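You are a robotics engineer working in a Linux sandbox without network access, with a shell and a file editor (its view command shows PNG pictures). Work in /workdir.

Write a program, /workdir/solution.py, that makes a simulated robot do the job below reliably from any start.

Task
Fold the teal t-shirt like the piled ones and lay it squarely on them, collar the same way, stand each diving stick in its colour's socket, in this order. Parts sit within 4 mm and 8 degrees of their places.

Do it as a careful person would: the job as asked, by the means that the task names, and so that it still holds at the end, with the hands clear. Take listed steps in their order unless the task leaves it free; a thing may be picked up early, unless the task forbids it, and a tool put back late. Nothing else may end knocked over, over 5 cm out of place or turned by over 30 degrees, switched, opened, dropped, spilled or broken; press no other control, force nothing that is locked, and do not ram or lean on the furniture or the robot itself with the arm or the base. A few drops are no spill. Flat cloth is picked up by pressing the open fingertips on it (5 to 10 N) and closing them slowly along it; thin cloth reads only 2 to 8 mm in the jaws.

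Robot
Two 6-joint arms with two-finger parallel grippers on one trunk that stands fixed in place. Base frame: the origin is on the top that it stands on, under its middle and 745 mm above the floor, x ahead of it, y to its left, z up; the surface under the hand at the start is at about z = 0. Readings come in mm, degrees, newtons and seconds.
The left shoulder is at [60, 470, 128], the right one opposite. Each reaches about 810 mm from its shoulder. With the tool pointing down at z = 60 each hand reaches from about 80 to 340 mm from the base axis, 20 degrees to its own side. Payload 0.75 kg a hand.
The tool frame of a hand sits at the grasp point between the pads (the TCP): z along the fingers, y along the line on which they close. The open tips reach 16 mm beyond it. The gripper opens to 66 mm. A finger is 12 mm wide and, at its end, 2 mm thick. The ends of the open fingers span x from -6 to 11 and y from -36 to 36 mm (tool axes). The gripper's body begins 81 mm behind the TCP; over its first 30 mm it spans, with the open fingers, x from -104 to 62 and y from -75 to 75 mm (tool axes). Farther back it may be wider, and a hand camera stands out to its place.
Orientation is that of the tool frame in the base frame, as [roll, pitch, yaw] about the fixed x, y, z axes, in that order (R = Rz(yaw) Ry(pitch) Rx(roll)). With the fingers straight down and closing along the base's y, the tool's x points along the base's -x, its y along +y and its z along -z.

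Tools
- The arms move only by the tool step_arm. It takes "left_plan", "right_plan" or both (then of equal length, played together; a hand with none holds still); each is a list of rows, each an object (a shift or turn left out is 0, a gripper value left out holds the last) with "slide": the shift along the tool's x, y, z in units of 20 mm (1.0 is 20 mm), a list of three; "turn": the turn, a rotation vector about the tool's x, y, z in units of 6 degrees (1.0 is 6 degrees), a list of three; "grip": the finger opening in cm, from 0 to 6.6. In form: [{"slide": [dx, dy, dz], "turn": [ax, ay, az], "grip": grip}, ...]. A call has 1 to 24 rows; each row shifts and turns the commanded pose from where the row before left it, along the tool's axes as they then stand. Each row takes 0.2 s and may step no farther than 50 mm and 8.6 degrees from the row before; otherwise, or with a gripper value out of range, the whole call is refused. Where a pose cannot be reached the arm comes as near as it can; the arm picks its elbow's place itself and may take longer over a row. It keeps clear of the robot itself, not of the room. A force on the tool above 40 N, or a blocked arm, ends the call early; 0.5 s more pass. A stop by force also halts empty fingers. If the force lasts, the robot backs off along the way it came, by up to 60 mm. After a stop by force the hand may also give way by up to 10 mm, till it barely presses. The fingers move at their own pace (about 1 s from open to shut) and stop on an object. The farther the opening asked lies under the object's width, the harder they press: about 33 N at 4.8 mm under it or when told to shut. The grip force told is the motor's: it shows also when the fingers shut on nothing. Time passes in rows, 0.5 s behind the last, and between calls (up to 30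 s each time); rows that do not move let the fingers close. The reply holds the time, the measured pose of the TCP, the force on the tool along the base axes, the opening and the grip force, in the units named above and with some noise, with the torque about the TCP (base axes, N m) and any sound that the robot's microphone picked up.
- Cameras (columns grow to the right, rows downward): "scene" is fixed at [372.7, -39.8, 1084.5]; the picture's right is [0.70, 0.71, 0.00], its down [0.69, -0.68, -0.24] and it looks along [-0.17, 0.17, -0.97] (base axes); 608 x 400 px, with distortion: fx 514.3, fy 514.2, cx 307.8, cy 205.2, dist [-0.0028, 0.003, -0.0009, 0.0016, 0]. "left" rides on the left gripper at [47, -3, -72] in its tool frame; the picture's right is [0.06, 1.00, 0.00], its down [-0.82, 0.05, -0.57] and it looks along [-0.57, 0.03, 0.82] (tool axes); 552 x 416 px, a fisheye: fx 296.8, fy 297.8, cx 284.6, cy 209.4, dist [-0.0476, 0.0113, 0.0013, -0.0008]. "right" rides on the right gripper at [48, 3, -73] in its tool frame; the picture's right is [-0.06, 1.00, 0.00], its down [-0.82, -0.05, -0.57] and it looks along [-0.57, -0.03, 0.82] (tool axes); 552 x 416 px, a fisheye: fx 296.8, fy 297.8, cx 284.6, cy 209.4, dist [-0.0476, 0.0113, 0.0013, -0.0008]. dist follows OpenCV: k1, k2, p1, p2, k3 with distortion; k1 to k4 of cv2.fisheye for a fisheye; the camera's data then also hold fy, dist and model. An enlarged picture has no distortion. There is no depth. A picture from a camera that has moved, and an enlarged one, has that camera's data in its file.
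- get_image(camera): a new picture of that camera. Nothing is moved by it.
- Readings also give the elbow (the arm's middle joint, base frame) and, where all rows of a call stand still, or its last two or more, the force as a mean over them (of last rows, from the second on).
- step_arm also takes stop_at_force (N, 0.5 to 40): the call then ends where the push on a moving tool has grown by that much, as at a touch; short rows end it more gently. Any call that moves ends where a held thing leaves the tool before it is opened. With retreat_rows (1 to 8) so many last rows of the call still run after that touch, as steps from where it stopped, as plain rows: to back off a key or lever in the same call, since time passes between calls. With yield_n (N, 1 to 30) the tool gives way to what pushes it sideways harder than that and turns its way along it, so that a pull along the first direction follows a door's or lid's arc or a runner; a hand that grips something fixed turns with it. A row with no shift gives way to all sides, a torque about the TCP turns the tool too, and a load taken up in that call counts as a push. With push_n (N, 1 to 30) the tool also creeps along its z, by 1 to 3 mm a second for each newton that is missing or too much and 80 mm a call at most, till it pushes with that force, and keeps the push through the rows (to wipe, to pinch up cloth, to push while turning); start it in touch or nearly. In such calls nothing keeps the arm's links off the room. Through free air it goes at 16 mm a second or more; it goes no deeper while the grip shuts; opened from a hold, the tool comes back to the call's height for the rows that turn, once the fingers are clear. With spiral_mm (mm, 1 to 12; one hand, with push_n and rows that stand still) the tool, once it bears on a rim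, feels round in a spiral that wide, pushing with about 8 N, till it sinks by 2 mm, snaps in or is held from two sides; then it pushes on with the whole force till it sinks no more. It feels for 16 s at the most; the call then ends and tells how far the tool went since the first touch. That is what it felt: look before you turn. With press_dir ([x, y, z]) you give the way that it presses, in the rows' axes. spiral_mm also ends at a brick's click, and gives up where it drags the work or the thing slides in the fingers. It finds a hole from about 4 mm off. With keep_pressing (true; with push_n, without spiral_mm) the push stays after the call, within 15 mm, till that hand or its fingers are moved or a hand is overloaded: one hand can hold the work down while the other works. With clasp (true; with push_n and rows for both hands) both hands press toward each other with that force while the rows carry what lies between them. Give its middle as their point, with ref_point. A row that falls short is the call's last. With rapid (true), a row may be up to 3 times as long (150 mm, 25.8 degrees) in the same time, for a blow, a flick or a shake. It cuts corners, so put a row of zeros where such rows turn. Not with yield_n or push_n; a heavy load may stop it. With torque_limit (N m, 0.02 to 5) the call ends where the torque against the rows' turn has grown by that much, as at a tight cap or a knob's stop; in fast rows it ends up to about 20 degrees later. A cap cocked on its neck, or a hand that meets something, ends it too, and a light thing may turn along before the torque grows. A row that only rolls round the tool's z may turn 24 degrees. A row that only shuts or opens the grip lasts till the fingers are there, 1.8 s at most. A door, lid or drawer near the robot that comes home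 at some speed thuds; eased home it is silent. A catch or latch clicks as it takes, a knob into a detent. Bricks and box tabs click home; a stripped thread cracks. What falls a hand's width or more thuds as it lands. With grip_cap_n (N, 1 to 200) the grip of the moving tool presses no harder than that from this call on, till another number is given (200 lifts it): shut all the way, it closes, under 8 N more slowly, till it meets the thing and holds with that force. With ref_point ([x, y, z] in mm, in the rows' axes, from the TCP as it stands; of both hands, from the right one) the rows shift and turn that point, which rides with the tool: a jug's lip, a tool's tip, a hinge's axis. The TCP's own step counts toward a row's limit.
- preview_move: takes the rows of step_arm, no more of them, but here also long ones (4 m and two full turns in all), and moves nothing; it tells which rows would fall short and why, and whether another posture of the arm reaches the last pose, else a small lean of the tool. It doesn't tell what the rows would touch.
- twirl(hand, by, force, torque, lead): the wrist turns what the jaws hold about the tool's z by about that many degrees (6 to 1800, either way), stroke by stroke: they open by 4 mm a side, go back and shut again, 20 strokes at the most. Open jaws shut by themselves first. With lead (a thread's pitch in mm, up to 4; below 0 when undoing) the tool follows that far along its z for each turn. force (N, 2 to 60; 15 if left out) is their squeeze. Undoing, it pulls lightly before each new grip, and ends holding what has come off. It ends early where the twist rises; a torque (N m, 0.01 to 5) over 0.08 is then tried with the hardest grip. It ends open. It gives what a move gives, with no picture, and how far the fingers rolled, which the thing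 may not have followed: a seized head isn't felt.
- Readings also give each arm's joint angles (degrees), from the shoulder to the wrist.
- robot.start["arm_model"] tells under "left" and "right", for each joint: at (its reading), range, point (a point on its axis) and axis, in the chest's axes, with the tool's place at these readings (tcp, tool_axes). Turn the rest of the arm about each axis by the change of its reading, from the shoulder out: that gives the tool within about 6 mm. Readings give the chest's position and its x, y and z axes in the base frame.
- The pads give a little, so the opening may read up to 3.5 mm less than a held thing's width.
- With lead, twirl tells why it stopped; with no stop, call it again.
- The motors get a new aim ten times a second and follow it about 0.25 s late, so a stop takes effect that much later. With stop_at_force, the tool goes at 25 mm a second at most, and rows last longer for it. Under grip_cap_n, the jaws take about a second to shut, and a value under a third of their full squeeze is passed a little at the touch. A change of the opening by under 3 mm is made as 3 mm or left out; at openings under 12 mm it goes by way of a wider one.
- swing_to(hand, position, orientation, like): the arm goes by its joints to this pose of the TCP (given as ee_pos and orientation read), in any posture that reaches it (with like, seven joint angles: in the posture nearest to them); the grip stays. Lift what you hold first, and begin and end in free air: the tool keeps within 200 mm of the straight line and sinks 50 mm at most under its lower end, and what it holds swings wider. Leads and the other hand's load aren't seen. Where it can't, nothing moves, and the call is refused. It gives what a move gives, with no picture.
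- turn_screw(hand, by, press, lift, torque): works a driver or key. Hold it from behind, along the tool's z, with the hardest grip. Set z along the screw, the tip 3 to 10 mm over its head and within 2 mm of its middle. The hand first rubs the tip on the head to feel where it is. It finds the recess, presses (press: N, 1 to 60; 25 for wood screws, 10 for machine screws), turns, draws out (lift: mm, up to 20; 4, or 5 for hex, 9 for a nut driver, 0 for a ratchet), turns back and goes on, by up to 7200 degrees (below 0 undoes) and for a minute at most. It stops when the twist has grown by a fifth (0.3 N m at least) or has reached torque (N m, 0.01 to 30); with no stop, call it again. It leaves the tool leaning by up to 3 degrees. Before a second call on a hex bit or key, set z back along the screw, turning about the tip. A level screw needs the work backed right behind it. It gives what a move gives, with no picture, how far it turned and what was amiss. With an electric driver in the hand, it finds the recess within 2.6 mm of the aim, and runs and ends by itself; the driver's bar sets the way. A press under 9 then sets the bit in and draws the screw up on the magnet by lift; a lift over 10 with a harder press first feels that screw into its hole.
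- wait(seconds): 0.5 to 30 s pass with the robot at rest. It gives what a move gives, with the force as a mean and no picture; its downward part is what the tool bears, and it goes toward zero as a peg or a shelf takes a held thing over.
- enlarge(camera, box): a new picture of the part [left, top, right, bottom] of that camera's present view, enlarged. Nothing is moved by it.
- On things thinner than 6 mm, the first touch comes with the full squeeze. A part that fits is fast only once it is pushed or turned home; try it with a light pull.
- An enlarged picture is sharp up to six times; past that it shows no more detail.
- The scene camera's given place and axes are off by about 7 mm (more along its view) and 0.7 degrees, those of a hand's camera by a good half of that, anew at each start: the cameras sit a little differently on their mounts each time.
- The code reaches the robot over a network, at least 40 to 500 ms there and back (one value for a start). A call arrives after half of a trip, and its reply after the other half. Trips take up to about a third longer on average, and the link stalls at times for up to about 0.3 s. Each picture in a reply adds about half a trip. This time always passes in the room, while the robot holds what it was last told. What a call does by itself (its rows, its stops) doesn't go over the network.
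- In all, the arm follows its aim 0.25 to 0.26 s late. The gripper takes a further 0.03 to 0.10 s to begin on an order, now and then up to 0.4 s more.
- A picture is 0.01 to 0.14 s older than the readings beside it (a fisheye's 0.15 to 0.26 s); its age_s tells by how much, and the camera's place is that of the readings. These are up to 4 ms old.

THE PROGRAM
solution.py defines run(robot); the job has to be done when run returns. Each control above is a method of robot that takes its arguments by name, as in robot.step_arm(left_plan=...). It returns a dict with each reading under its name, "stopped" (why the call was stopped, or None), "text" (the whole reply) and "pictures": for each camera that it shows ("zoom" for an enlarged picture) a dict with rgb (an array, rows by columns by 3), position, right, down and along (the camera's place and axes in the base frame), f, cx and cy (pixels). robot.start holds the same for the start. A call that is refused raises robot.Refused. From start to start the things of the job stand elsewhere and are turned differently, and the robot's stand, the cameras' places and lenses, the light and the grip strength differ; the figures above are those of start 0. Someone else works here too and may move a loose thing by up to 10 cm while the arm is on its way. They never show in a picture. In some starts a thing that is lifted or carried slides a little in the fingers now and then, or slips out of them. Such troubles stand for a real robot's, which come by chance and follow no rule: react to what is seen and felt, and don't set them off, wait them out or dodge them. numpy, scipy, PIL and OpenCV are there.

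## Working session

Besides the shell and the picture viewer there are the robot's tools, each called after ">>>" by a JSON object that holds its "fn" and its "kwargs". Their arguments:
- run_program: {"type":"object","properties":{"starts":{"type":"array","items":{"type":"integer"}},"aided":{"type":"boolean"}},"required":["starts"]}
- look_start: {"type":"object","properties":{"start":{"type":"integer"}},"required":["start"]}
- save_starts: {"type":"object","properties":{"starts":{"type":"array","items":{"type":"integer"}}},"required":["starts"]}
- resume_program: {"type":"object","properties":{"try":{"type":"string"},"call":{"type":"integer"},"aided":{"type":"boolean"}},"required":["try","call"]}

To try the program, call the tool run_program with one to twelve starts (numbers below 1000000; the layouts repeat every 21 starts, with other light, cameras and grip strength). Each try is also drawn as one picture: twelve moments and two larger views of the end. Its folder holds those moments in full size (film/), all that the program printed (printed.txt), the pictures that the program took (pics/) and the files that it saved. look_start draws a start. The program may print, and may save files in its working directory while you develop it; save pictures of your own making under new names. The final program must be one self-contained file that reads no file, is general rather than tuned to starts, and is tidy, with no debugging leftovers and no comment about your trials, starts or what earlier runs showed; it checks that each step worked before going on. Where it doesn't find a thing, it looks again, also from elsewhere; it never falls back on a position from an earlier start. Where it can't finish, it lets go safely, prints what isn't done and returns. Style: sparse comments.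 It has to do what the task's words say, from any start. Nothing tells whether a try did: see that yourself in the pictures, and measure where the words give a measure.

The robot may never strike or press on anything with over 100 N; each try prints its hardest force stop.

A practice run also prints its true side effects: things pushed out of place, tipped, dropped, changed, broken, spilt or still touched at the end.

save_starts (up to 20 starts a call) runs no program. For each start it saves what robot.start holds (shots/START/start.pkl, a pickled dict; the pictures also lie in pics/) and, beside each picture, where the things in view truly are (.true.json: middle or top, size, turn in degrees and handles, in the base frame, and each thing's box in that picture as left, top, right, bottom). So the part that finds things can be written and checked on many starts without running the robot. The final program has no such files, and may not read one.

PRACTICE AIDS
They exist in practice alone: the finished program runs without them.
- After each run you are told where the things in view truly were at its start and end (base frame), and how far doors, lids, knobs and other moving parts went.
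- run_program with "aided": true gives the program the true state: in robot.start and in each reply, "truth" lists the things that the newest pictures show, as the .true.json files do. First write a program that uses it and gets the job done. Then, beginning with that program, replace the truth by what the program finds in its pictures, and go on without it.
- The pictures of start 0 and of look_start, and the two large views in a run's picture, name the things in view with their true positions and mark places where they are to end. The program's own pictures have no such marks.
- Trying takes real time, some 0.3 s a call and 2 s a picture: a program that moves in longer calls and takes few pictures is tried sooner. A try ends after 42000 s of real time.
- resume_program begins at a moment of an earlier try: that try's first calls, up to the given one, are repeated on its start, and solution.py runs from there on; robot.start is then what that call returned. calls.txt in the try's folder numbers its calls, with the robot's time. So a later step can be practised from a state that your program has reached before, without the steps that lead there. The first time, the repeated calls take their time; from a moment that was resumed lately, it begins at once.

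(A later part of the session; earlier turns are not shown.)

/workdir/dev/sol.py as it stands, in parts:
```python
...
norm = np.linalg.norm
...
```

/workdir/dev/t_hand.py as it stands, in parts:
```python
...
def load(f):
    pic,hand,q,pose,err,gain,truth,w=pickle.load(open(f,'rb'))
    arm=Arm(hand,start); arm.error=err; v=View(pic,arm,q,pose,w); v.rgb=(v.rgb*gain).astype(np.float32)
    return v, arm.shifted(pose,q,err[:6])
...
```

```bash
cd /workdir/dev; cat t_tp.py; python t_tp.py 021 022 023 025 026
```

```text
import sys,glob,re,ast; sys.path.insert(0,'/workdir/dev')
for run in sys.argv[1:]:
  for d in sorted(glob.glob(f'/workdir/runs/{run}_start*')):
    L=open(d+'/log.txt').read().splitlines(); cur=None
    for l in L:
        if '] TRANSFER' in l: cur={'l':[],'r':[],'c':[],'p':[]}
        if cur is None: continue
        m=re.search(r'\] (shut\s?\w*) ([lr]):(\[.*?\]) F(\[.*?\]) w(\S+) g(\S+)',l)
        if m: cur[m[2]].append(f"{'*' if m[1].strip()!='shut' else ''}{m[5]}/{float(m[6]):.0f}z{ast.literal_eval(m[3])[2]}")
        if '] carried' in l: cur['c'].append(','.join(f'{a}/{float(b):.0f}' for a,b in re.findall(r' w([\d.]+) g([\d.]+)',l)))
        m=re.search(r'plan (\w)\w+ cost (\S+) far (\d+) dips \[(\d+)',l)
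        if m: cur['p'].append(f'{m[1]}{m[4]}')
        if '] UPSET' in l and cur['c']: print(d[-3:],'UPSET',cur); cur=None
        if '] RESULT' in l:
            x=[ast.literal_eval(x) for x in re.findall(r'\[-?[\d.]+(?:, -?[\d.]+)+\]',l)]; ang=l.split('angle')[1].split()[0]
            print(d[-3:],*cur['p'][-2:],'L',*cur['l'],'| R',*cur['r'],'|',*cur['c'],'| W',round(x[0][1]),'ang',ang); cur=None
147 l55 r70 L 8.7/33z6 | R 3.4/33z5 5.3/16z6 | 8.0/33,4.6/33 8.0/32,4.2/33 | W 217 ang -5.0
148 l44 r70 L 6.2/22z9 | R 4.9/22z7 5.9/22z7 | 5.3/33,4.8/33 5.3/34,4.7/33 | W 252 ang -5.0
149 l56 r70 L 6.4/26z10 | R 9.0/32z6 | 6.0/24,8.5/30 5.9/24,8.4/30 | W 220 ang 2.0
151 l56 r70 L 9.6/32z10 | R 5.6/24z10 | 9.2/31,5.3/24 8.9/30,5.3/23 | W 211 ang -3.5
152 l62 r80 L 10.2/30z9 | R 8.0/24z5 | 9.6/30,7.6/23 9.2/29,7.6/23 | W 187 ang -0.5
154 l62 r70 L 7.6/17z9 | R 6.3/17z7 | 6.6/15,5.3/28 6.6/15,5.3/28 | W 210 ang 1.0
156 l44 r70 L 3.6/27z12 3.7/11z9 | R 8.0/22z7 | 3.6/10,7.1/19 3.6/11,7.0/18 | W 236 ang 9.5
157 l56 r80 L 6.8/15z10 | R 9.9/25z9 | 6.5/13,8.4/21 6.1/12,8.4/21 | W 273 ang 1.5
158 l56 r70 L 8.4/25z7 | R 8.0/21z5 | 8.0/24,7.2/18 8.0/24,7.2/18 | W 222 ang 3.0
159 l56 r80 L 8.6/12z13 | R 8.4/24z6 | 8.2/11,7.7/22 8.2/10,7.4/22 | W 219 ang 0.0
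160 l55 r70 L 8.7/26z9 | R 8.1/16z5 | 7.4/23,7.4/14 7.4/23,7.1/13 | W 195 ang -2.0
164 l55 r56 L 10.9/25z12 | R 8.4/27z11 | 10.1/22,6.3/21 9.9/22,5.2/18 | W 208 ang -5.5
168 l55 r57 L 8.4/28z7 | R 6.8/22z4 | 8.0/26,6.4/22 8.0/26,6.4/21 | W 196 ang 0.5
171 l51 r57 L 7.2/24z8 | R 7.8/20z7 | 6.7/21,6.8/19 6.5/21,7.0/18 | W 189 ang 4.5
172 l68 r58 L 11.2/24z12 | R 7.9/25z10 | 10.4/24,7.2/23 10.4/24,7.2/22 | W 213 ang 4.5
173 l41 r51 L 8.0/23z10 | R 7.7/25z5 | 7.7/21,7.3/23 7.7/21,7.3/23 | W 203 ang 7.5
174 l50 r55 L 7.4/22z9 | R 7.9/19z7 | 6.2/18,7.0/15 6.2/18,7.0/15 | W 221 ang -2.0
175 l61 r80 L 6.3/26z6 | R 7.9/24z5 | 5.9/25,7.6/24 5.9/25,7.6/24 | W 185 ang -0.5
176 l60 r44 L 11.3/21z10 | R 6.2/16z4 | 10.4/19,5.5/14 8.5/15,5.4/14 | W 188 ang -6.5
179 l46 r57 L 7.3/20z5 | R 8.3/18z10 | 6.5/18,7.5/16 6.8/18,7.5/16 | W 195 ang 2.0
186 l65 r55 L 6.2/16z11 | R 8.2/26z6 | 4.7/33,7.0/24 4.7/33,7.0/24 | W 220 ang 0.0
188 l55 r54 L 8.1/20z1 | R 8.7/22z10 | 6.9/17,7.4/19 6.9/17,7.5/19 | W 200 ang -4.0
189 l55 r57 L 8.0/27z3 | R 8.0/21z7 | 7.6/26,6.7/16 7.3/25,6.3/16 | W 205 ang 10.0
189 l54 r46 L 12.8/31z42 | R 6.1/20z44 | 9.9/21,5.0/34 9.0/31,5.0/33 | W 216 ang 1.0
189 l55 r57 L 6.9/22z2 | R 8.0/24z6 | 6.7/22,7.1/22 6.7/22,6.9/20 | W 174 ang 5.0
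191 l54 r55 L 4.6/6z16 *3.2/33z15 3.2/33z10 | R 8.8/32z7 | 3.0/34,7.6/28 2.8/33,7.6/28 | W 251 ang 10.5
194 l46 r55 L 7.6/23z7 | R 10.1/31z8 | 6.5/19,8.6/27 6.5/19,8.6/26 | W 169 ang 11.5
194 l50 r40 L 7.6/30z45 | R 6.8/17z44 | 6.1/25,6.5/16 6.1/25,6.1/16 | W 184 ang 9.5
198 l59 r55 L 6.3/14z9 | R 5.9/19z9 | 5.2/26,5.6/18 4.9/26,5.6/19 | W 244 ang 2.5
198 UPSET {'l': ['4.1/27z1', '4.3/10z-2', '5.6/5z2', '4.1/8z-2', '2.2/26z3'], 'r': ['6.1/10z46', '4.1/12z3', '3.2/9z3', '6.5/3z3', '*6.5/3z3', '4.0/12z3', '5.8/6z3', '4.9/6z2', '*3.8/26z2', '4.0/7z3', '5.6/4z4'], 'c': ['4.5/26', '4.5/26', '3.8/26,3.4/26', '3.8/26,3.4/25', '3.1/8', '3.8/26', '3.6/26', '4.1/9,3.4/26', '4.1/9,3.4/26', '3.2/26,2.9/26', '3.2/26,2.5/26', '3.8/26', '3.8/26', '3.8/7,2.9/4', '3.8/8,2.9/4', '2.0/26,0.0/19'], 'p': ['l50', 'r90', 'r80', 'l62', 'r90', 'l62', 'r90', 'l62', 'r90', 'l50', 'r90']}
202 l57 r57 L 8.6/15z10 | R 8.1/15z5 | 7.2/12,7.4/13 7.2/12,7.2/13 | W 212 ang 10.0
202 l54 r50 L 9.8/19z46 | R 7.3/16z34 | 7.2/13,7.2/15 7.2/14,7.0/15 | W 205 ang -7.5
202 l55 r57 L 7.8/18z11 | R 8.6/21z7 | 7.2/16,7.7/19 7.2/16,7.3/19 | W 189 ang 0.5
204 l57 r54 L 9.5/33z5 | R 8.7/30z13 | 8.4/30,7.2/29 8.4/30,7.2/28 | W 194 ang 4.5
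204 l50 r40 L 10.3/30z45 | R 8.0/18z38 | 7.2/23,7.2/16 6.8/24,7.2/16 | W 197 ang 11.0
204 l55 r57 L 9.5/33z4 | R 6.8/24z8 | 8.4/29,6.5/22 8.0/29,6.5/22 | W 211 ang 15.0
205 l54 r57 L 7.0/14z7 | R 11.0/23z8 | 6.2/12,9.0/18 6.2/12,9.0/18 | W 187 ang 4.0
205 l55 r54 L 8.5/23z45 | R 10.8/20z39 | 6.5/19,10.0/20 6.5/19,10.0/20 | W 216 ang 0.0
208 l43 r55 L 7.5/25z6 | R 8.7/33z8 | 7.2/24,7.5/29 7.2/24,7.5/30 | W 196 ang 3.5
208 l50 r54 L 6.7/27z45 | R 7.8/31z45 | 6.1/26,7.0/28 6.1/26,7.0/28 | W 198 ang 5.5
208 l59 r55 L 8.1/21z3 | R 10.1/31z9 | 7.0/18,9.0/28 6.7/16,9.0/28 | W 262 ang 2.5
231 l55 r54 L 7.2/28z6 | R 8.4/26z9 | 6.6/25,7.2/22 6.6/26,7.2/22 | W 204 ang 1.5
236 l46 r50 L 7.0/22z11 | R 9.4/32z8 | 6.8/21,8.3/29 6.8/22,8.2/29 | W 177 ang 1.0
237 l51 r55 L 9.6/33z13 | R 8.0/22z5 | 8.8/30,7.2/18 8.8/30,6.8/17 | W 198 ang -10.5
237 l46 r57 L 6.8/27z13 | R 7.6/25z6 | 6.4/25,6.8/22 6.4/25,6.8/22 | W 240 ang -6.0
239 l55 r55 L 7.7/23z4 | R 8.2/31z10 | 6.7/19,7.4/29 6.7/19,7.4/28 | W 229 ang -7.5
239 l65 r65 L 7.9/32z5 | R 4.1/18z10 6.0/25z10 | 6.7/28,5.3/22 6.7/27,5.3/23 | W 208 ang -14.0
241 l51 r57 L 6.8/22z20 | R 8.2/29z8 | 6.3/21,7.3/27 6.3/20,7.2/26 | W 171 ang 6.5
243 l57 r57 L 9.4/22z17 | R 8.8/22z8 | 8.9/21,8.2/20 8.8/20,8.2/21 | W 235 ang 15.0
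244 l65 r57 L 7.6/20z4 | R 8.2/24z6 | 6.8/18,7.0/22 6.7/18,7.0/21 | W 206 ang 5.0
246 l50 r65 L 7.1/21z2 | R 5.8/24z7 6.8/19z7 | 7.0/19,5.3/33 6.8/20,5.3/33 | W 187 ang 9.5
250 l59 r55 L 7.3/17z2 | R 9.6/21z8 | 6.5/16,7.8/18 6.5/16,7.8/17 | W 200 ang -1.5
250 l43 r55 L 9.1/21z5 | R 10.9/21z10 | 8.1/19,9.1/19 8.1/19,9.1/19 | W 224 ang 8.5
251 l60 r60 L 7.4/22z4 | R 7.8/16z8 *7.8/15z9 | 6.6/20,7.0/14 6.6/21,7.0/15 | W 224 ang -2.0
252 l55 r55 L 7.8/28z5 | R 7.5/29z10 | 7.0/25,6.7/27 7.0/25,6.6/26 | W 206 ang -7.0
252 l55 r54 L 7.0/30z5 | R 8.0/22z9 | 6.4/28,7.0/19 6.4/28,7.0/19 | W 193 ang -5.5
253 l65 r55 L 6.6/26z6 | R 12.9/4z10 *7.2/21z10 | 6.0/24,5.1/33 6.0/24,5.4/33 | W 238 ang -10.0
254 l57 r57 L 5.4/24z16 6.8/24z9 | R 7.5/24z5 | 6.5/22,6.8/21 6.5/21,6.8/20 | W 264 ang -22.0
254 l50 r57 L 8.8/33z14 | R 10.2/31z7 | 8.2/31,8.8/26 8.2/30,8.8/27 | W 159 ang -6.0
255 l57 r65 L 6.5/17z4 6.1/18z4 | R 10.3/32z8 | 4.9/33,8.7/27 4.9/32,8.7/27 | W 216 ang -1.0
257 l50 r55 L 7.0/24z6 | R 8.4/28z5 | 6.6/23,7.2/25 6.6/23,7.3/25 | W 178 ang 3.5
259 l57 r57 L 8.4/24z5 | R 7.3/16z9 | 7.3/22,5.2/29 7.3/21,5.2/29 | W 204 ang -22.0
259 l65 r65 L 8.4/28z4 | R 12.2/27z10 | 7.3/27,9.4/19 7.3/26,9.4/20 | W 237 ang 8.5
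261 UPSET {'l': ['8.1/26z10'], 'r': ['7.6/21z9'], 'c': ['7.8/25,7.3/19'], 'p': ['l57', 'r50', 'l57', 'r50', 'l57', 'r50', 'l57', 'r50']}
263 l46 r57 L 6.2/22z3 4.7/33z6 6.2/14z7 | R 8.1/30z8 | 5.3/33,7.4/28 5.3/33,7.4/28 | W 174 ang 2.5
264 l48 r57 L 7.5/26z22 | R 8.1/24z8 | 6.9/24,6.9/21 6.6/23,7.2/21 | W 233 ang 9.0
264 l46 r57 L 7.5/26z24 | R 9.0/33z8 | 6.9/24,7.5/28 6.9/24,7.5/29 | W 200 ang 7.0
266 l65 r65 L 7.4/21z5 | R 8.1/26z8 | 6.3/18,7.8/24 6.3/18,7.8/24 | W 232 ang 8.0
269 l57 r57 L 9.0/22z6 | R 6.7/18z7 | 8.0/20,5.7/16 7.8/20,5.0/15 | W 219 ang -19.0
270 l43 r49 L 13.2/33z15 | R 11.0/34z10 | 11.5/30,9.5/30 11.2/28,9.5/31 | W 180 ang 3.5
270 l57 r57 L 7.8/21z5 | R 7.5/18z13 | 7.0/19,6.0/14 7.0/19,5.2/33 | W 229 ang -30.0
```

```bash
cd /workdir/dev; cat > t_moved.py <<'EOF'
import sys,glob,pickle,numpy as np,re
for d in sys.argv[1:]:
    d=f'/workdir/runs/{d}'; last={}
    for f in sorted(glob.glob(d+'/v*.pkl'),key=lambda f:int(re.findall(r'v(\d+)\.pkl',f)[0])):
        tr=pickle.load(open(f,'rb'))[6]
        for n,t in tr.items():
            if 'stick' not in n or 'centre' not in t: continue
            c=np.array(t['centre'])
            if n in last and np.linalg.norm(c-last[n])>8: print(d[-3:],f[-7:-4],n,last[n],'->',c,t.get('tilt'))
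            last[n]=c
EOF
python t_moved.py 026_start269 026_start255; cd ../runs; awk '/TROUBLE the t-shirt/{p=1} p' 026_start269/log.txt | grep -v -E "TRUE|nudged" | cut -c1-200 | grep -n -i -A14 yellow | head -90
```

```text
269 353 purple diving stick [313. 336.   8.] -> [194. 438. 203.] 0
269 356 purple diving stick [194. 438. 203.] -> [195. 462. 105.] 1
269 364 purple diving stick [195. 462. 105.] -> [195. 461.  66.] 0
269 373 pink diving stick [377. 456.   8.] -> [237. 439. 204.] 179
269 378 pink diving stick [237. 439. 204.] -> [243. 461. 104.] 180
269 386 pink diving stick [243. 461. 104.] -> [245. 461.  66.] 180
269 396 yellow diving stick [469. 306.   8.] -> [1326. 1039. -737.] 90
269 430 red diving stick [419. 460.   8.] -> [282. 528. 204.] 1
269 433 red diving stick [282. 528. 204.] -> [295. 509. 106.] 0
269 440 red diving stick [295. 509. 106.] -> [295. 509.  66.] 0
269 450 blue diving stick [467. 455.   8.] -> [285. 482. 205.] 1
269 453 blue diving stick [285. 482. 205.] -> [295. 459. 105.] 1
269 460 blue diving stick [295. 459. 105.] -> [295. 459.  66.] 0
269 470 green diving stick [318. 198.   8.] -> [199. 491. 203.] 179
269 473 green diving stick [199. 491. 203.] -> [197. 512. 105.] 179
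269 481 green diving stick [197. 512. 105.] -> [196. 511.  66.] 180
255 378 pink diving stick [369. 260.   8.] -> [224. 250. 204.] 1
255 383 pink diving stick [224. 250. 204.] -> [245. 260. 106.] 0
255 390 pink diving stick [245. 260. 106.] -> [244. 259.  66.] 0
255 400 blue diving stick [468. 268.   8.] -> [276. 249. 206.] 1
255 403 blue diving stick [276. 249. 206.] -> [295. 260. 108.] 1
255 410 blue diving stick [295. 260. 108.] -> [296. 260.  66.] 0
255 419 green diving stick [375. 121.   8.] -> [174. 300. 208.] 1
255 422 green diving stick [174. 300. 208.] -> [196. 309. 108.] 1
255 431 green diving stick [196. 309. 108.] -> [195. 310.  66.] 0
255 441 yellow diving stick [471.  65.   8.] -> [222. 301. 210.] 1
255 446 yellow diving stick [222. 301. 210.] -> [245. 309. 107.] 1
255 453 yellow diving stick [245. 309. 107.] -> [244. 309.  66.] 0
255 463 red diving stick [411. 279.   8.] -> [274. 299. 204.] 180
255 468 red diving stick [274. 299. 204.] -> [294. 310. 105.] 180
255 476 red diving stick [294. 310. 105.] -> [296. 309.  66.] 180
2:[341 t=680.4 r=9930] order ['purple', 'green', 'pink', 'yellow', 'blue', 'red'] [11.0, 19.0, 18.8, 18.9, 19.0, 18.9]
3:[341 t=680.4 r=9930] order ['purple', 'pink', 'yellow', 'blue', 'red'] [11.0, 18.8, 18.9, 19.0, 18.9]
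4:[341 t=680.4 r=9930] order ['purple', 'pink', 'yellow', 'red'] [11.0, 18.8, 18.9, 18.9]
5:[341 t=680.4 r=9930] order ['purple', 'pink', 'yellow'] [11.0, 18.8, 19.0]
6-[341 t=680.4 r=9931] order ['purple', 'pink'] [11.0, 19.0]
7-[341 t=680.4 r=9931] order ['purple'] [11.2]
8-[343 t=683.6 r=9939] plan purple [-2, -11, None, None, -26, -15, None, None]
9-[345 t=689.0 r=9950] over l:[334, 364, 18] F[1, 0, 4] w35.9 g0.1 
10-[346 t=689.0 r=9952]   there purple [93.3, 0.0]
11-[347 t=691.3 r=9957] touch l:[333, 365, 5] F[-1, 3, 16] w36.8 g2.0 
12-[348 t=692.6 r=9961] shut l:[331, 365, 5] F[-4, 5, 17] w17.8 g22.0 
13-[349 t=694.1 r=9965] lifted l:[329, 364, 147] F[2, 0, -7] w17.6 g22.1 
14-[352 t=701.7 r=9987] high l:[202, 435, 238] F[3, 3, 4] w17.6 g21.9 
15-[353 t=701.7 r=9989]   in hand [-0.9, -1.1, 0.4] 0.5 [True, True]
16-[353 t=701.7 r=9989]   mouth [0.6, -0.8] 0.79363817
17-[357 t=706.6 r=10005]   pressed 32.9 xy [202.1, 458.4] [-0.6, -1.2, 4.8] 17.6
18-[358 t=708.9 r=10014]   pressed 26.9 xy [201.7, 457.9] [0.4, 0.0, 4.0] 17.6
19-[359 t=711.2 r=10022]   pressed 16.6 xy [201.4, 458.3] [0.7, 0.9, 5.6] 17.6
--
34:[386 t=754.1 r=10155] plan yellow [19, 15, 11, -1, -2, 6, 11, -1]
35-[388 t=760.2 r=10168] over l:[480, 264, 18] F[2, -1, 3] w35.7 g0.1 
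36:[389 t=760.2 r=10170]   there yellow [100.0, 0.0]
37-[390 t=762.5 r=10174] touch l:[479, 264, 4] F[10, -9, 12] w35.7 g0.0 
38-[391 t=763.8 r=10178] shut l:[478, 263, 4] F[-7, 4, 12] w17.8 g21.6 
39-[392 t=765.2 r=10182] lifted l:[479, 266, 133] F[3, -3, -5] w17.6 g22.2 
40-[393 t=767.4 r=10187] STOP l:[444, 299, 245] F[5, -3, 4] w0.0 g17.5 stopped in row 5 (left hand): the held thing left the tool; the commanded pose is now the measured one
41-[393 t=767.4 r=10187] SHORT 0 14 [[192.0, -191.0, 4.0]] t: 767.4 left_ee_pos: [435.8, 304.4, 261.4] left_orientation: [-169.9, 20.9, -77.8] left_contact_force: [4.7, -3.1, 3.5] left_wrist_torque: [0.0
42-[394 t=769.9 r=10193] high l:[246, 486, 238] F[0, 0, 3] w0.0 g17.0 
43-[420 t=805.4 r=10289] plan red [19, 15, 11, 7, 11, 12, 9, 7]
44-[423 t=811.8 r=10304] over l:[427, 490, 16] F[4, 2, -1] w35.9 g0.1 
45-[424 t=811.8 r=10306]   there red [100.0, 0.0]
46-[425 t=814.1 r=10311] touch l:[428, 490, 5] F[-1, 1, 9] w36.3 g0.9 
47-[426 t=815.4 r=10314] shut l:[424, 491, 4] F[-6, 2, 11] w17.6 g22.0 
48-[427 t=816.9 r=10320] lifted l:[424, 489, 144] F[2, 1, -7] w17.6 g21.7 
49-[429 t=821.5 r=10334] high l:[291, 526, 239] F[1, -1, 4] w17.6 g21.9 
50-[430 t=821.5 r=10336]   in hand [-0.5, 0.3, 0.0] 0.3 [True, True]
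--
85:[481 t=900.0 r=10591] order ['yellow'] [16.8]
86-[505 t=932.5 r=10683] check blue 100.0
87-[505 t=932.5 r=10683] check pink 100.0
88-[505 t=932.5 r=10683] check purple 100.0
89-[505 t=932.5 r=10683] check green 100.0
90-[505 t=932.5 r=10683] check red 100.0
91:[505 t=932.5 r=10683] order ['yellow'] [16.8]
92-[529 t=964.8 r=10776] check blue 100.0
93-[529 t=964.8 r=10776] check pink 100.0
94-[529 t=964.8 r=10776] check purple 100.0
95-[529 t=964.8 r=10776] check green 100.0
96-[529 t=964.8 r=10776] check red 100.0
97:[529 t=964.8 r=10776] TROUBLE not standing in their sockets: the yellow stick
98:[531 t=967.7 r=10783] END [('teal t-shirt', [299.0, -98.0, 11.0], None), ('red diving stick', [295.0, 508.0, 66.0], 0), ('yellow diving stick', [1326.0, 1039.0, -737.0], 90), ('green diving stick', [1
```

```bash
cd /workdir/dev; cat src/f_sticks.py
```

```text
# ---------------------------------------------------------------- standing the sticks

GRIP_FROM_MIDDLE, STICK_OPENING, BORE, TIME_LIMIT = 42.0, 36.0, 10.6, 41000.0
TIME_LIMIT = 11200.0  #D


def column(p, top, radius):
    return [vec(*(p[:2] + radius * bearing(a)), z) for z in np.arange(top, 0, -18) for a in range(0, 360, 60)]


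def socket_mouth(view, colour, near, radius=45):
    """Middle of the coloured ring round a socket's empty bore; None if no such ring is near."""
    grid = Grid(near - radius, near + radius, 0.5)
    mask = coloured(view.top(grid, SOCKET_TOP)[0], colour, 0.75).astype(np.float32)
    r = np.hypot(*np.mgrid[-20:20.1:0.5, -20:20.1:0.5])
    rim, bore, beyond = (r > BORE) & (r < BORE + 3), r < BORE, (r > 18) & (r < 20)
    kernel = rim / rim.sum() - bore / bore.sum() - 0.2 * beyond / beyond.sum()
    fit = cv2.filter2D(mask, -1, kernel.astype(np.float32), borderType=cv2.BORDER_CONSTANT)
    socket_mouth.fit = fit.max()  #D
    best = grid.xy.reshape(-1, 2)[fit.argmax()]
    return grid.xy[(fit > fit.max() - 0.04) & (norm(grid.xy - best, axis=2) < 5)].mean(0) if fit.max() > 0.42 else None


def end_of_stick(view, rim, outward):
    """Line of sight to the edge of a held stick's end, looked for round the place rim; None if it is not clear."""
    eye = view.pose()[0]
    across = unit(np.cross(outward, rim - eye))
    ahead = unit(np.cross(rim - eye, across))
    t, u = np.mgrid[-15:11:0.25, -20:20:0.25]
    rgb = view.sample(rim + t[..., None] * ahead + u[..., None] * across)[0]
    inner = (abs(t + 7.5) < 4.5) & (abs(u) < 4)
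    inner &= np.ptp(rgb, axis=2) >= np.median(np.ptp(rgb[inner], axis=1))
    hue, saturation, _ = cv2.cvtColor(np.median(rgb[inner], 0)[None, None], cv2.COLOR_RGB2HSV)[0, 0]
    hsv = cv2.cvtColor(rgb, cv2.COLOR_RGB2HSV)
    like = (abs(wrap(hsv[..., 0] - hue)) < 18 - 11 * saturation) & (hsv[..., 1] > 0.6 * saturation) & (abs(u) < 16)
    like = cv2.morphologyEx(cv2.medianBlur(like.astype(np.uint8), 7), cv2.MORPH_OPEN, np.ones((1, 17)))
    over_band, over_specks = (cv2.morphologyEx(like, cv2.MORPH_CLOSE, np.ones((n, 1))) for n in (25, 9))
    labels = cv2.connectedComponents(np.where(t < -1, over_band, over_specks))[1]
    body = labels == 1 + np.bincount(labels[inner], minlength=2)[1:].argmax()
    end_of_stick.dbg = (rgb, body)  #D
    end = t[body].max(initial=-15)
    if saturation < 0.2 or not -10 < end < 9 or not (body & (t < end - 4)).any():
        return None
    return unit(rim + ahead * end + across * u[body & (abs(t - end + 4) < 2)].mean() - eye)


def stick_in_hand(view, foot, axis):
    """Foot and direction of the held stick, fitted to where its ends show in the picture, and whether both do."""
    eye = view.pose()[0]
    across = unit(np.cross(axis, eye - foot))
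    basis, lever = vec(axis, np.cross(across, axis), across), STICK_LENGTH / 2 + GRIP_FROM_MIDDLE

    def placed(x):
        lean = unit(axis + x[3:] * (0.06, 0.035) @ basis[1:])
        return foot + axis * lever + x[:3] * (6, 2.5, 2) @ basis - lean * lever, lean

    def rims(x):
        end, lean = placed(x)
        return end + basis[1] * STICK_AXIS, end + lean * STICK_LENGTH - basis[1] * STICK_AXIS

    rays = [end_of_stick(view, rim, axis * sign) for rim, sign in zip(rims(np.zeros(5)), (-1, 1))]
    stick_in_hand.ends = [ray is not None for ray in rays]  #D
    stick_in_hand.dbg = [(end_of_stick(view, rim, axis * sign), end_of_stick.dbg)[1] for rim, sign in zip(rims(np.zeros(5)), (-1, 1))]  #D
    fit = least_squares(lambda x: np.hstack([x] + [np.cross(rim - eye, ray) / 0.5 for rim, ray in zip(rims(x), rays)
                                                   if ray is not None]), np.zeros(5))
    return *placed(fit.x), all(ray is not None for ray in rays)


class StickJob:
    """What is known of the sticks and their sockets, and the steps to stand them."""

    def __init__(self, rig, marks, pile):
        self.rig, self.arm, self.pile = rig, rig.arms["left"], pile
        self.holes = {c: p[:2] for (kind, c), p in marks.items() if kind == "socket"}
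        self.lying = {c: (p[:2], vec(0, 1)) for (kind, c), p in marks.items() if kind == "stick"}
        self.standing = set()

    def obstacles(self, but, soon=()):
        points, standing = column(self.arm.shoulder, 130, 75) + column(vec(0, 0), 500, 25), self.standing.union(soon) - {but}
        for colour, p in self.holes.items():
            points += column(p, SOCKET_TOP, 15) + (column(p, STICK_LENGTH + 6, 9) if colour in standing else [])
        for colour, (p, along) in self.lying.items():
            points += [at(p + along * s + left_of(along) * w, z) for s in range(-60, 61, 12)
                       for w, z in ((-9, 8), (0, 16), (9, 8)) if colour != but]
        if self.pile is not None:
            points += [at(self.pile.place(s, w), PILE_TOP + 45) for s in np.linspace(0, PILE_LENGTH, 9)
                       for w in np.linspace(-PILE_WIDTH / 2, PILE_WIDTH / 2, 7)]
        return vec(points)

    def note_sticks(self, view):
        lying = {c: stick for c, stick in lying_sticks(view).items() if c not in self.standing}
        self.lying.update(lying)
        return lying

    def note_sockets(self, seen):
        """The stand is rigid, so the sockets out of sight move with those that were seen."""
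        both = [c for c in seen if c in self.holes]
        if both:
            old, new = (vec([places[c] for c in both]) @ (1, 1j) for places in (self.holes, seen))
            twist = np.angle(np.vdot(old - old.mean(), new - new.mean())) if len(both) > 1 else 0.0
            for colour, p in self.holes.items():
                moved = (complex(*p) - old.mean()) * np.exp(1j * twist) + new.mean()
                self.holes[colour] = vec(moved.real, moved.imag)
        self.holes.update(seen)

    def mouths(self, view, radius):
        seen = {c: socket_mouth(view, c, self.holes.get(c, self.stand()), radius) for c in STICKS if c not in self.standing}
        return {c: p for c, p in seen.items() if p is not None}

    def stand(self):
        return np.mean(list(self.holes.values()), 0) if self.holes else vec(270, 350)

    def find_socket(self, colour):
        for roll, shift in ((0, (0, 0)), (60, (0, 0)), (0, (60, 0)), (0, (0, -110)), (0, (0, 110)), (0, (-60, 0))):
            view = look_at(self.rig, "left", at(self.holes.get(colour, self.stand()) + shift, SOCKET_TOP), 290,
                           roll=roll, lowest=200)
            seen = self.mouths(view, 150) if view is not None else {}
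            self.note_sockets(seen)
            if colour in seen:
                return True
        return False

    def find_stick(self, colour):
        """Look at a lying stick from above, searching the table if it is not where it was."""
        spots = [self.lying[colour][0]] * 2 if colour in self.lying else []
        spots += [self.stand() + (90, 0), (420, 330), (420, 130), (280, 520), (400, -30), (200, 250), (200, 130),
                  (130, 330), (400, -200)]
        for i, spot in enumerate(spots):
            for _ in range(2):
                view = look_at(self.rig, "left", at(spot, STICK_AXIS), 270 if i < 2 else 340, roll=50 * (i == 1), lowest=180)
                if view is None or colour not in self.note_sticks(view):
                    break
                if norm(self.lying[colour][0] - spot) < 70:
                    return True
                spot = self.lying[colour][0]
        return False

    def upright(self, colour, held, foot, points):
        """Clearance and tool frame of the best way to stand the held stick in its socket."""
        best = (-np.inf, None)
        for azimuth in range(-180, 180, 10):
            frame = spin("z", azimuth) @ held
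            low, high = ((at(self.holes[colour], z) - frame @ foot, frame) for z in (4, 150))
            if self.arm.easy(low, -5) and self.arm.inverse(high) is not None:
                score = (min(clearance(low, points, STICK_OPENING), self.arm.room(*low), 20)
                         - np.abs(self.arm.inverse(low)[[3, 5]]).sum() / 60 - 8 * (not self.arm.easy(high, 10)))
                best = max(best, (score, frame), key=lambda option: option[0])
        return best

    def plan(self, colour):
        """Grasp near one end with the fingers leaning along the stick, so that they lean when it stands too."""
        middle, along = self.lying[colour]
        points, options = self.obstacles(colour), []
        for top, dip in itertools.product((along, -along), (45, 55, 65, 75)):
            pose = by_tips(at(middle + top * (GRIP_FROM_MIDDLE - 5), 5), aim(heading(-top), dip))
            if self.arm.easy(pose, 10) and self.arm.easy((pose[0] + UP * 60, pose[1]), 10):
                foot = pose[1].T @ (at(middle - top * STICK_LENGTH / 2, STICK_AXIS) - pose[0])
                score, _ = self.upright(colour, aim(0, dip + 90), foot, points)
                options.append((min(score, clearance(pose, points, STICK_OPENING)) - (dip - 45) / 2.5, top, pose))
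        self.rig.log('plan', colour, [round(o[0]) if np.isfinite(o[0]) else None for o in options])  #D
        best = max(options, key=lambda option: option[0], default=[-np.inf])
        return best[1:] if np.isfinite(best[0]) else None

    def holding(self):
        return 10 < self.rig.width("left") < 24

    def still_there(self, colour, top):
        """Whether the end of the stick that is about to be grasped shows where it was seen."""
        view, end = self.rig.look("left"), self.lying[colour][0] + top * STICK_LENGTH / 2
        shares = []
        for ahead, heights in ((0, (5, 8, 11)), (22, (0, 2, 4))):
            rgb, seen = view.sample(vec([[at(end + top * ahead + left_of(top) * w, z) for w in range(-4, 5, 2)] for z in heights]))
            shares.append((coloured(rgb, colour, 0.75) & seen).mean())
        self.rig.log('  there', colour, vec(shares) * 100)  #D
        return shares[0] > 0.4 > shares[1]

    def pick(self, colour, wary):
        """Returns the held stick's foot and direction in the tool's axes; None if it was not taken."""
        rig, plan = self.rig, self.plan(colour)
        if plan is None:
            return None
        top, (p, frame) = plan
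        rig.move(left=[(at(p, 190), frame, STICK_OPENING), (p + UP * 14, frame)])
        rig.settle(2.5, 2, left=(p + UP * 14, frame))
        rig.state('over', ['left'])  #D
        if wary and not self.still_there(colour, top):
            rig.move(left=(at(p, 170), frame))
            return None
        for _ in range(3):
            rig.step({"left": [row()] * 7}, push_n=6, press_dir=(frame.T @ -UP).tolist())
            rig.state('touch', ['left'])  #D
            if rig.tips("left")[2] < 12:
                break
        rig.grip(["left"], 0, 1)
        rig.state('shut', ['left'])  #D
        p, frame = rig.pose("left")
        level = unit(np.cross(frame[:, 1], UP))
        axis = frame.T @ level * np.sign(level[:2] @ top)
        foot = frame.T @ (at(self.lying[colour][0] - top * STICK_LENGTH / 2, rig.tips("left")[2] + 1) - p) * [1, 0, 1]
        if not self.holding():
            rig.grip(["left"], STICK_OPENING, 1)
        rig.move(left=(at(p, 170), frame))
        rig.state('lifted', ['left'])  #D
        return (foot, axis) if self.holding() else None

    def hover(self, colour, foot, axis, fresh):
        """Hold the stick upright beside its socket and see where both are; a doubtful sight is taken anew.

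        Returns the tool's frame and the stick's foot and axis; no frame if the stick has slid or the socket is lost.
        """
        rig, expected = self.rig, [(foot, axis, 7, 3)]
        for tries_left, aside in zip((4, 3, 2, 1, 0), (22, 36 + 8j, 24 - 14j, 40 - 22j, 22)):
            side = unit(vec(0, 1, 0) - axis * axis[1])
            frame = self.upright(colour, vec(np.cross(side, axis), side, axis), foot, self.obstacles(colour))[1]
            if frame is None:
                break
            here, off = rig.pose("left"), complex(*unit(frame[:2] @ (foot - CAMERA))) * aside
            goal = at(self.holes[colour] + (off.real, off.imag), 142) - frame @ foot, frame
            rig.move(left=[(at(here[0], max(here[0][2], 250)), here[1]), (goal[0] + UP * 15, frame), goal])
            rig.settle(4, 2, left=goal)
            rig.state('high', ['left'])  #D
            if not self.holding():
                break
            view, (p, now) = rig.look("left"), rig.pose("left")
            end, lean, whole = stick_in_hand(view, p + now @ foot, now @ axis)
            rig.log('  in hand', end - p - now @ foot, np.degrees(norm(lean - now @ axis)), stick_in_hand.ends)  #D
            mouth = socket_mouth(view, colour, self.holes[colour])
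            mouth = socket_mouth(view, colour, self.holes[colour], 140) if mouth is None else mouth
            rig.log('  mouth', None if mouth is None else mouth - self.holes[colour], socket_mouth.fit)  #D
            if mouth is not None:
                shift, end, lean = norm(mouth - self.holes[colour]), now.T @ (end - p), now.T @ lean
                self.note_sockets({colour: mouth})
                if shift < 10 and (whole or fresh and not tries_left) and any(
                        norm(end - f) < off and np.degrees(norm(lean - a)) < tilt for f, a, off, tilt in expected):
                    return turned(np.degrees(np.cross(frame @ lean, UP))) @ frame, end, lean
                expected += [(end, lean, 2, 1)] * whole
        return None, foot, axis

    def insert(self, colour, foot, axis, nudges):
        """Each try aims off by a nudge along the camera's line of sight, where the foot's place is least sure."""
        rig = self.rig
        for nudge in nudges:
            frame, foot, axis = self.hover(colour, foot, axis, nudge == nudges[0])
            if frame is None:
                break
            away, dip = unit((frame @ (foot - CAMERA))[:2]), np.degrees(np.arcsin(-frame[2, 2]))
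            goal = at(self.holes[colour] + away * (nudge + 0.09 * (43 - dip)), SOCKET_TOP + 8) - frame @ foot, frame
            rig.move(left=(goal[0] + UP * 6, frame))
            rig.settle(1.0, 3, left=goal)
            self.log_hover(colour, goal, foot)  #D
            height = self.press(frame, foot)
            if height > SOCKET_TOP - 10 and self.holding():
                rig.step({"left": [row((0, 0, 0))] * 4}, push_n=6, spiral_mm=6, press_dir=(frame.T @ -UP).tolist())
                rig.log('  spiral', rig.last['text'][-420:].replace('\n', ' '))  #D
                height = self.press(frame, foot)
            if not self.holding():
                return False
            p, now = rig.pose("left")
            if height < 17 and norm((p + now @ foot)[:2] - self.holes[colour]) < 10.5:
                rig.grip(["left"], STICK_OPENING, 1)
                rig.move(left=[(p - now[:, 2] * 40 + UP * 10, now), (at(p - now[:, 2] * 50, 220), now)])
                return True
            rig.move(left=(p + UP * 60, now))
        self.lay_down(colour)
        return False

    def log_hover(self, colour, goal, foot):  #D
        rig = self.rig  #D
        if not rig.truth: return  #D
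        rig.look('left')  #D
        SOCK = {'purple': (-50, -25), 'green': (-50, 25), 'pink': (0, -25), 'yellow': (0, 25), 'blue': (50, -25), 'red': (50, 25)}  #D
        st, t = rig.truth['diving stick stand'], rig.truth[colour + ' diving stick']  #D
        p, now = rig.pose('left')  #D
        rig.log('  low', 'off', (p + now @ foot) - at(self.holes[colour], SOCKET_TOP), 'TRUE', t['centre'][:2] - vec(st['centre'][:2]) - spin('z', wrap(st['yaw'], 90))[:2, :2] @ SOCK[colour], t['foot_top_z'][0] - 36, 'tilt', t['tilt'], 'cam', unit((now @ (vec(47, 0, -72) - foot))[:2]))  #D

    def press(self, frame, foot):
        """Press the held stick gently down till it sinks no more; returns the height of its foot."""
        height = np.inf
        for _ in range(5):
            self.rig.step({"left": [row()] * 8}, push_n=5, press_dir=(frame.T @ -UP).tolist())
            p, now = self.rig.pose("left")
            before, height = height, (p + now @ foot)[2]
            self.rig.log('  pressed', height, 'xy', (p + now @ foot)[:2], self.rig.force('left'), self.rig.width('left'))  #D
            if height < 9 or height > before - 2:
                break
        return height

    def lay_down(self, colour):
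        """Put a stick that is still in the hand back where it lay."""
        rig = self.rig
        plan = self.plan(colour) if self.holding() else None
        if plan is not None:
            p, frame = plan[1]
            here = rig.pose("left")
            rig.move(left=[(at(here[0], 260), here[1]), (at(p, 200), frame), (p + UP * 25, frame)])
            rig.step({"left": [row()] * 12}, push_n=3, press_dir=(frame.T @ -UP).tolist())
            rig.grip(["left"], STICK_OPENING, 1)
            rig.move(left=(at(p, 190), frame))

    def check(self):
        """Forget the sticks whose tops do not show above their sockets."""
        unseen = set(self.standing)
        for roll in (0, 60, -60):
            view = look_at(self.rig, "left", at(self.stand(), 100), 230, roll=roll, lowest=220) if unseen else None
            for colour in list(unseen) if view is not None else []:
                grid = Grid(self.holes[colour] - 14, self.holes[colour] + 14, 1)
                mask, disc = coloured(view.top(grid, STICK_LENGTH + 6)[0], colour, 0.75), grid.disc(10)
                cover = cv2.filter2D(mask.astype(np.float32), -1, disc / disc.sum())[5:-5, 5:-5].max()
                self.rig.log('check', colour, float(cover) * 100)  #D
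                if cover > 0.9:
                    unseen.remove(colour)
        self.standing -= unseen

    def stand_up(self, colour):
        for tries_left in (2, 1, 0):
            known = colour in self.holes and tries_left == 2
            if not (known or self.find_socket(colour)) or not self.find_stick(colour):
                return
            held = self.pick(colour, wary=tries_left > 0)
            if held is not None and self.insert(colour, *held, (0, -2) if tries_left == 1 else (0, 2.5)):
                self.standing.add(colour)
                self.lying.pop(colour)
                return

    def order(self):
        """The sticks yet to be stood; the sockets that are easiest to get at between other sticks come last."""
        p, frame = by_tips((5 - GRIP_FROM_MIDDLE, 0, 5), aim(0, 45))
        foot = frame.T @ (vec(STICK_LENGTH / 2, 0, STICK_AXIS) - p)
        todo, order = [c for c in STICKS if c not in self.standing], []
        while todo:
            scores = [self.upright(c, aim(0, 135), foot, self.obstacles(c, todo))[0] if c in self.holes else 0 for c in todo]
            self.rig.log('order', todo, vec(scores))  #D
            order.insert(0, todo.pop(np.argmax(scores)))
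        return order

    def run(self):
        for _ in range(3):
            for colour in self.order():
                if time.time() < self.rig.started + TIME_LIMIT:
                    self.stand_up(colour)
            self.check()
            if len(self.standing) == len(STICKS):
                return
        raise Trouble("not standing in their sockets: the " + ", ".join(set(STICKS) - self.standing) + " stick")
```

```bash
cd /workdir/runs; awk '/TROUBLE the t-shirt/{p=1} p' 026_start255/log.txt | grep -v -E "TRUE|nudged" | cut -c1-220 | grep -n -i -E "purple|TROUBLE" | head -30; grep -E "mark errors|calibrated" 026_start255/log.txt | cut -c1-300; cat /workdir/dev/src/b_marks.py
```

```text
1:[343 t=623.5 r=9621] TROUBLE the t-shirt could not be spread out
2:[345 t=629.0 r=9633] order ['purple', 'green', 'pink', 'yellow', 'blue', 'red'] [6.3, 11.2, 9.1, 17.9, 10.1, 18.9]
3:[345 t=629.0 r=9633] order ['purple', 'green', 'pink', 'yellow', 'blue'] [6.3, 11.2, 9.1, 18.9, 18.8]
4:[345 t=629.0 r=9633] order ['purple', 'green', 'pink', 'blue'] [6.3, 18.9, 13.2, 18.8]
5:[345 t=629.0 r=9634] order ['purple', 'pink', 'blue'] [15.1, 17.8, 18.8]
6:[345 t=629.0 r=9634] order ['purple', 'pink'] [15.1, 18.9]
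7:[345 t=629.0 r=9634] order ['purple'] [18.9]
76:[476 t=817.4 r=10229] order ['purple'] [6.0]
82:[500 t=846.0 r=10311] order ['purple'] [6.0]
88:[524 t=874.9 r=10395] TROUBLE not standing in their sockets: the purple stick
[33 t=48.4 r=242] calibrated {'left': 63, 'right': 48} [1.4, 0.5, 0.1, -3.5, 1.4, 0.5, -2.9, -2.5, 0.7, 0.1, 0.0, 0.1] [0.3, 0.3, -0.1, -1.2, 1.8, -1.9, -1.0, 1.5, 0.9, 0.1, 0.1, 0.1] res 0.4
[33 t=48.4 r=242]   mark errors [[-5, 0, 1], [-6, 2, 2], [-6, 0, 1], [-6, 0, 1], [-5, 1, 4], [-6, 1, 3], [-6, -1, 0], [-7, 0, 0], [-5, 0, 0], [-6, -1, 0], [-6, -1, 0], [-7, -1, 0]]


# ---------------------------------------------------------------- sticks, sockets, calibration

STICKS = ("purple", "green", "pink", "yellow", "blue", "red")
STICK_LENGTH, STICK_AXIS, SOCKET_TOP, SOCKET_MIDDLE = 120.0, 8.0, 36.0, 22.0
BENCH = Grid((60, -180), (620, 680), 1.0)


def whole_blobs(rgb, seen, grid, colour, gaps):
    """Measures of the blobs of a colour that nothing cuts off."""
    inside = cv2.erode(seen.astype(np.uint8), grid.disc(5)) > 0
    outlines = grid.outlines(tidy(coloured(rgb, colour) & seen, grid, 3, gaps))
    return [measure(o) for o in outlines if len(o) > 40 and inside[tuple(grid.pixels(o).T[::-1])].all()]


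def lying_sticks(view, slack=0.1, grid=BENCH):
    """Middle and direction of each stick that lies in full view."""
    rgb, seen = view.top(grid, STICK_AXIS)
    found = {}
    for colour in STICKS:
        mask = tidy(coloured(rgb, colour) & seen, grid, 5, 1)
        parts = [o for o in grid.outlines(mask) if len(o) > 40 and measure(o)[3] < 45][:7]
        inside = cv2.erode(seen.astype(np.uint8), grid.disc(5)) > 0
        best = slack
        for count in (1, 2, 3):
            for group in itertools.combinations(parts, count):
                outline = np.vstack(group)
                middle, along, length, width, area = measure(outline)
                filled = sum(measure(o)[4] for o in group) / max(area, 1)
                miss = abs(length / (STICK_LENGTH + 2) - 1)
                if (miss < best and 11 < width < 45 and filled > 0.68
                        and inside[tuple(grid.pixels(outline).T[::-1])].all()):
                    best, found[colour] = miss, (middle, along)
    return found


def sockets(view, grid=BENCH):
    """Middle of each socket in view: a round blob of colour beside others of its kind."""
    rgb, seen = view.top(grid, SOCKET_MIDDLE)
    blobs = [(colour, middle) for colour in STICKS
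             for middle, _, length, width, _ in whole_blobs(rgb, seen, grid, colour, 13)
             if 23 < width < 42 and length < 85]
    mates = lambda p, colour: {c for c, q in blobs if c != colour and 38 < norm(p - q) < 80}
    return {c: p for c, p in sorted(blobs, key=lambda b: len(mates(b[1], b[0]))) if len(mates(p, c)) >= 2}


def sightings(view, slack):
    marks = {("stick", c): at(p, STICK_AXIS) for c, (p, _) in lying_sticks(view, slack).items()}
    marks.update({("socket", c): at(p, SOCKET_MIDDLE) for c, p in sockets(view).items()})
    return marks


def adjust(arms, views, slack):
    """Bundle adjustment of both arms' errors and of the sticks' and sockets' places."""
    seen = [sightings(view, slack) for view in views]
    names = sorted({name for marks in seen for name in marks})
    if not names:
        return {}, dict.fromkeys(arms, 0)
    guess = vec([np.median([marks[n] for marks in seen if n in marks], 0) for n in names])
    data = [(view, [names.index(n) for n in marks], view.pixels(list(marks.values())),
             vec([0.5 if n[0] == "socket" else 1 for n in marks])[:, None]) for view, marks in zip(views, seen) if marks]
    spread = np.tile(vec(1.0, 0.7, 1.0, 2.5, 1.5, 2.0, 2.0, 2.0, 2.0, 0.3, 0.3, 0.3), 2)
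    freedom = vec([[40, 40, 3 if n[0] == "socket" else 0.4] for n in names])

    def unpack(x):
        return dict(zip(arms, (x[:24] * spread).reshape(2, 12))), guess + x[24:].reshape(-1, 3) * freedom

    def misses(x):
        errors, points = unpack(x)
        pixels = np.concatenate([((view.pixels(points[i], view.pose(errors[view.arm.name])) - uv) * weight).ravel()
                                 for view, i, uv, weight in data]) / 0.6
        return np.r_[np.sign(pixels) * np.sqrt(4 * np.log1p(pixels ** 2 / 4)), x]

    x = np.r_[np.concatenate([arm.error for arm in arms.values()]) / spread, np.zeros(guess.size)]
    r = least_squares(misses, x, max_nfev=40)  #D
    x = r.x  #D
    x = least_squares(misses, x, max_nfev=40).x  #F
    errors, points = unpack(x)
    for name, arm in arms.items():
        arm.error = errors[name]
    adjust.fit, adjust.spread = r, spread  #D
    counts = {h: sum(len(i) for view, i, _, _ in data if view.arm.name == h) for h in arms}
    return dict(zip(names, points)), counts


def park(rig, hand):
    arm = rig.arms[hand]
    place = arm.shoulder * [1, 1, 0] + vec(170, 130 * np.sign(arm.shoulder[1]), 280)
    return place, aim(arm.toward(place), 90), 66


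def look_at(rig, hand, target, distance, swing=0.0, slant=0.0, roll=0.0, lowest=150):
    """Picture of a target, from as near the asked viewpoint as the arm gets; None if there is none."""
    arm = rig.arms[hand]
    for more, farther in sorted(itertools.product(range(0, 45, 5), range(-90, 200, 30)),
                                key=lambda o: o[0] + abs(o[1]) / 4):
        pose = viewing_pose(arm, target, distance + farther, swing, slant + more, roll)
        if pose[0][2] > lowest and arm.easy(pose):
            rig.move(**{hand: (*pose, 66)}, rest=1)
            return rig.look(hand)
    return None


def calibrate(rig):
    """The joints read some degrees off: find by how much from pictures taken in different postures."""
    rig.move(right=park(rig, "right"))
    views, marks = [], {}
    for spot in ((380, 320, 0), (400, 120, 0), (300, 480, 0), (300, 200, 0)):
        views.append(look_at(rig, "left", spot, 380, slant=10))
        marks.update(sightings(views[-1], 0.15))
        if len(marks) >= 10:
            break
    if len(marks) < 3:
        raise Trouble("the diving sticks and their stand were not found")
    middle = at(np.mean(list(marks.values()), 0), 10)
    for viewpoint in ((330, 0, 10, -70), (300, -60, 35, -20), (250, 0, 40, 0), (300, 60, 35, 20),
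                      (330, 0, 10, 70), (330, 0, 0, 140)):
        views.append(look_at(rig, "left", middle, *viewpoint))
    rig.move(left=park(rig, "left"))
    for viewpoint in ((700, 0, 55, 0), (480, -20, 50, -40), (420, 0, 40, 0), (360, 0, 50, 0), (480, 20, 50, 40),
                      (430, 0, 45, 90), (600, 0, 50, 60)):
        views.append(look_at(rig, "right", middle, *viewpoint))
    views = [view for view in views if view is not None]
    for slack in (0.2, 0.08):
        marks, counts = adjust(rig.arms, views, slack)
    rig.log('calibrated', counts, *[a.error for a in rig.arms.values()], 'res', np.median(np.abs(adjust.fit.fun[:-60])))  #D
    if rig.truth:  #D
        SOCK = {'purple': (-50, -25), 'green': (-50, 25), 'pink': (0, -25), 'yellow': (0, 25), 'blue': (50, -25), 'red': (50, 25)}  #D
        rig.log('  mark errors', [(p - (rig.truth[n[1] + ' diving stick']['centre'] if n[0] == 'stick' else vec(rig.truth['diving stick stand']['centre']) + [*SOCK[n[1]], 4])).round(0).astype(int).tolist() for n, p in marks.items()])  #D
    return marks
```

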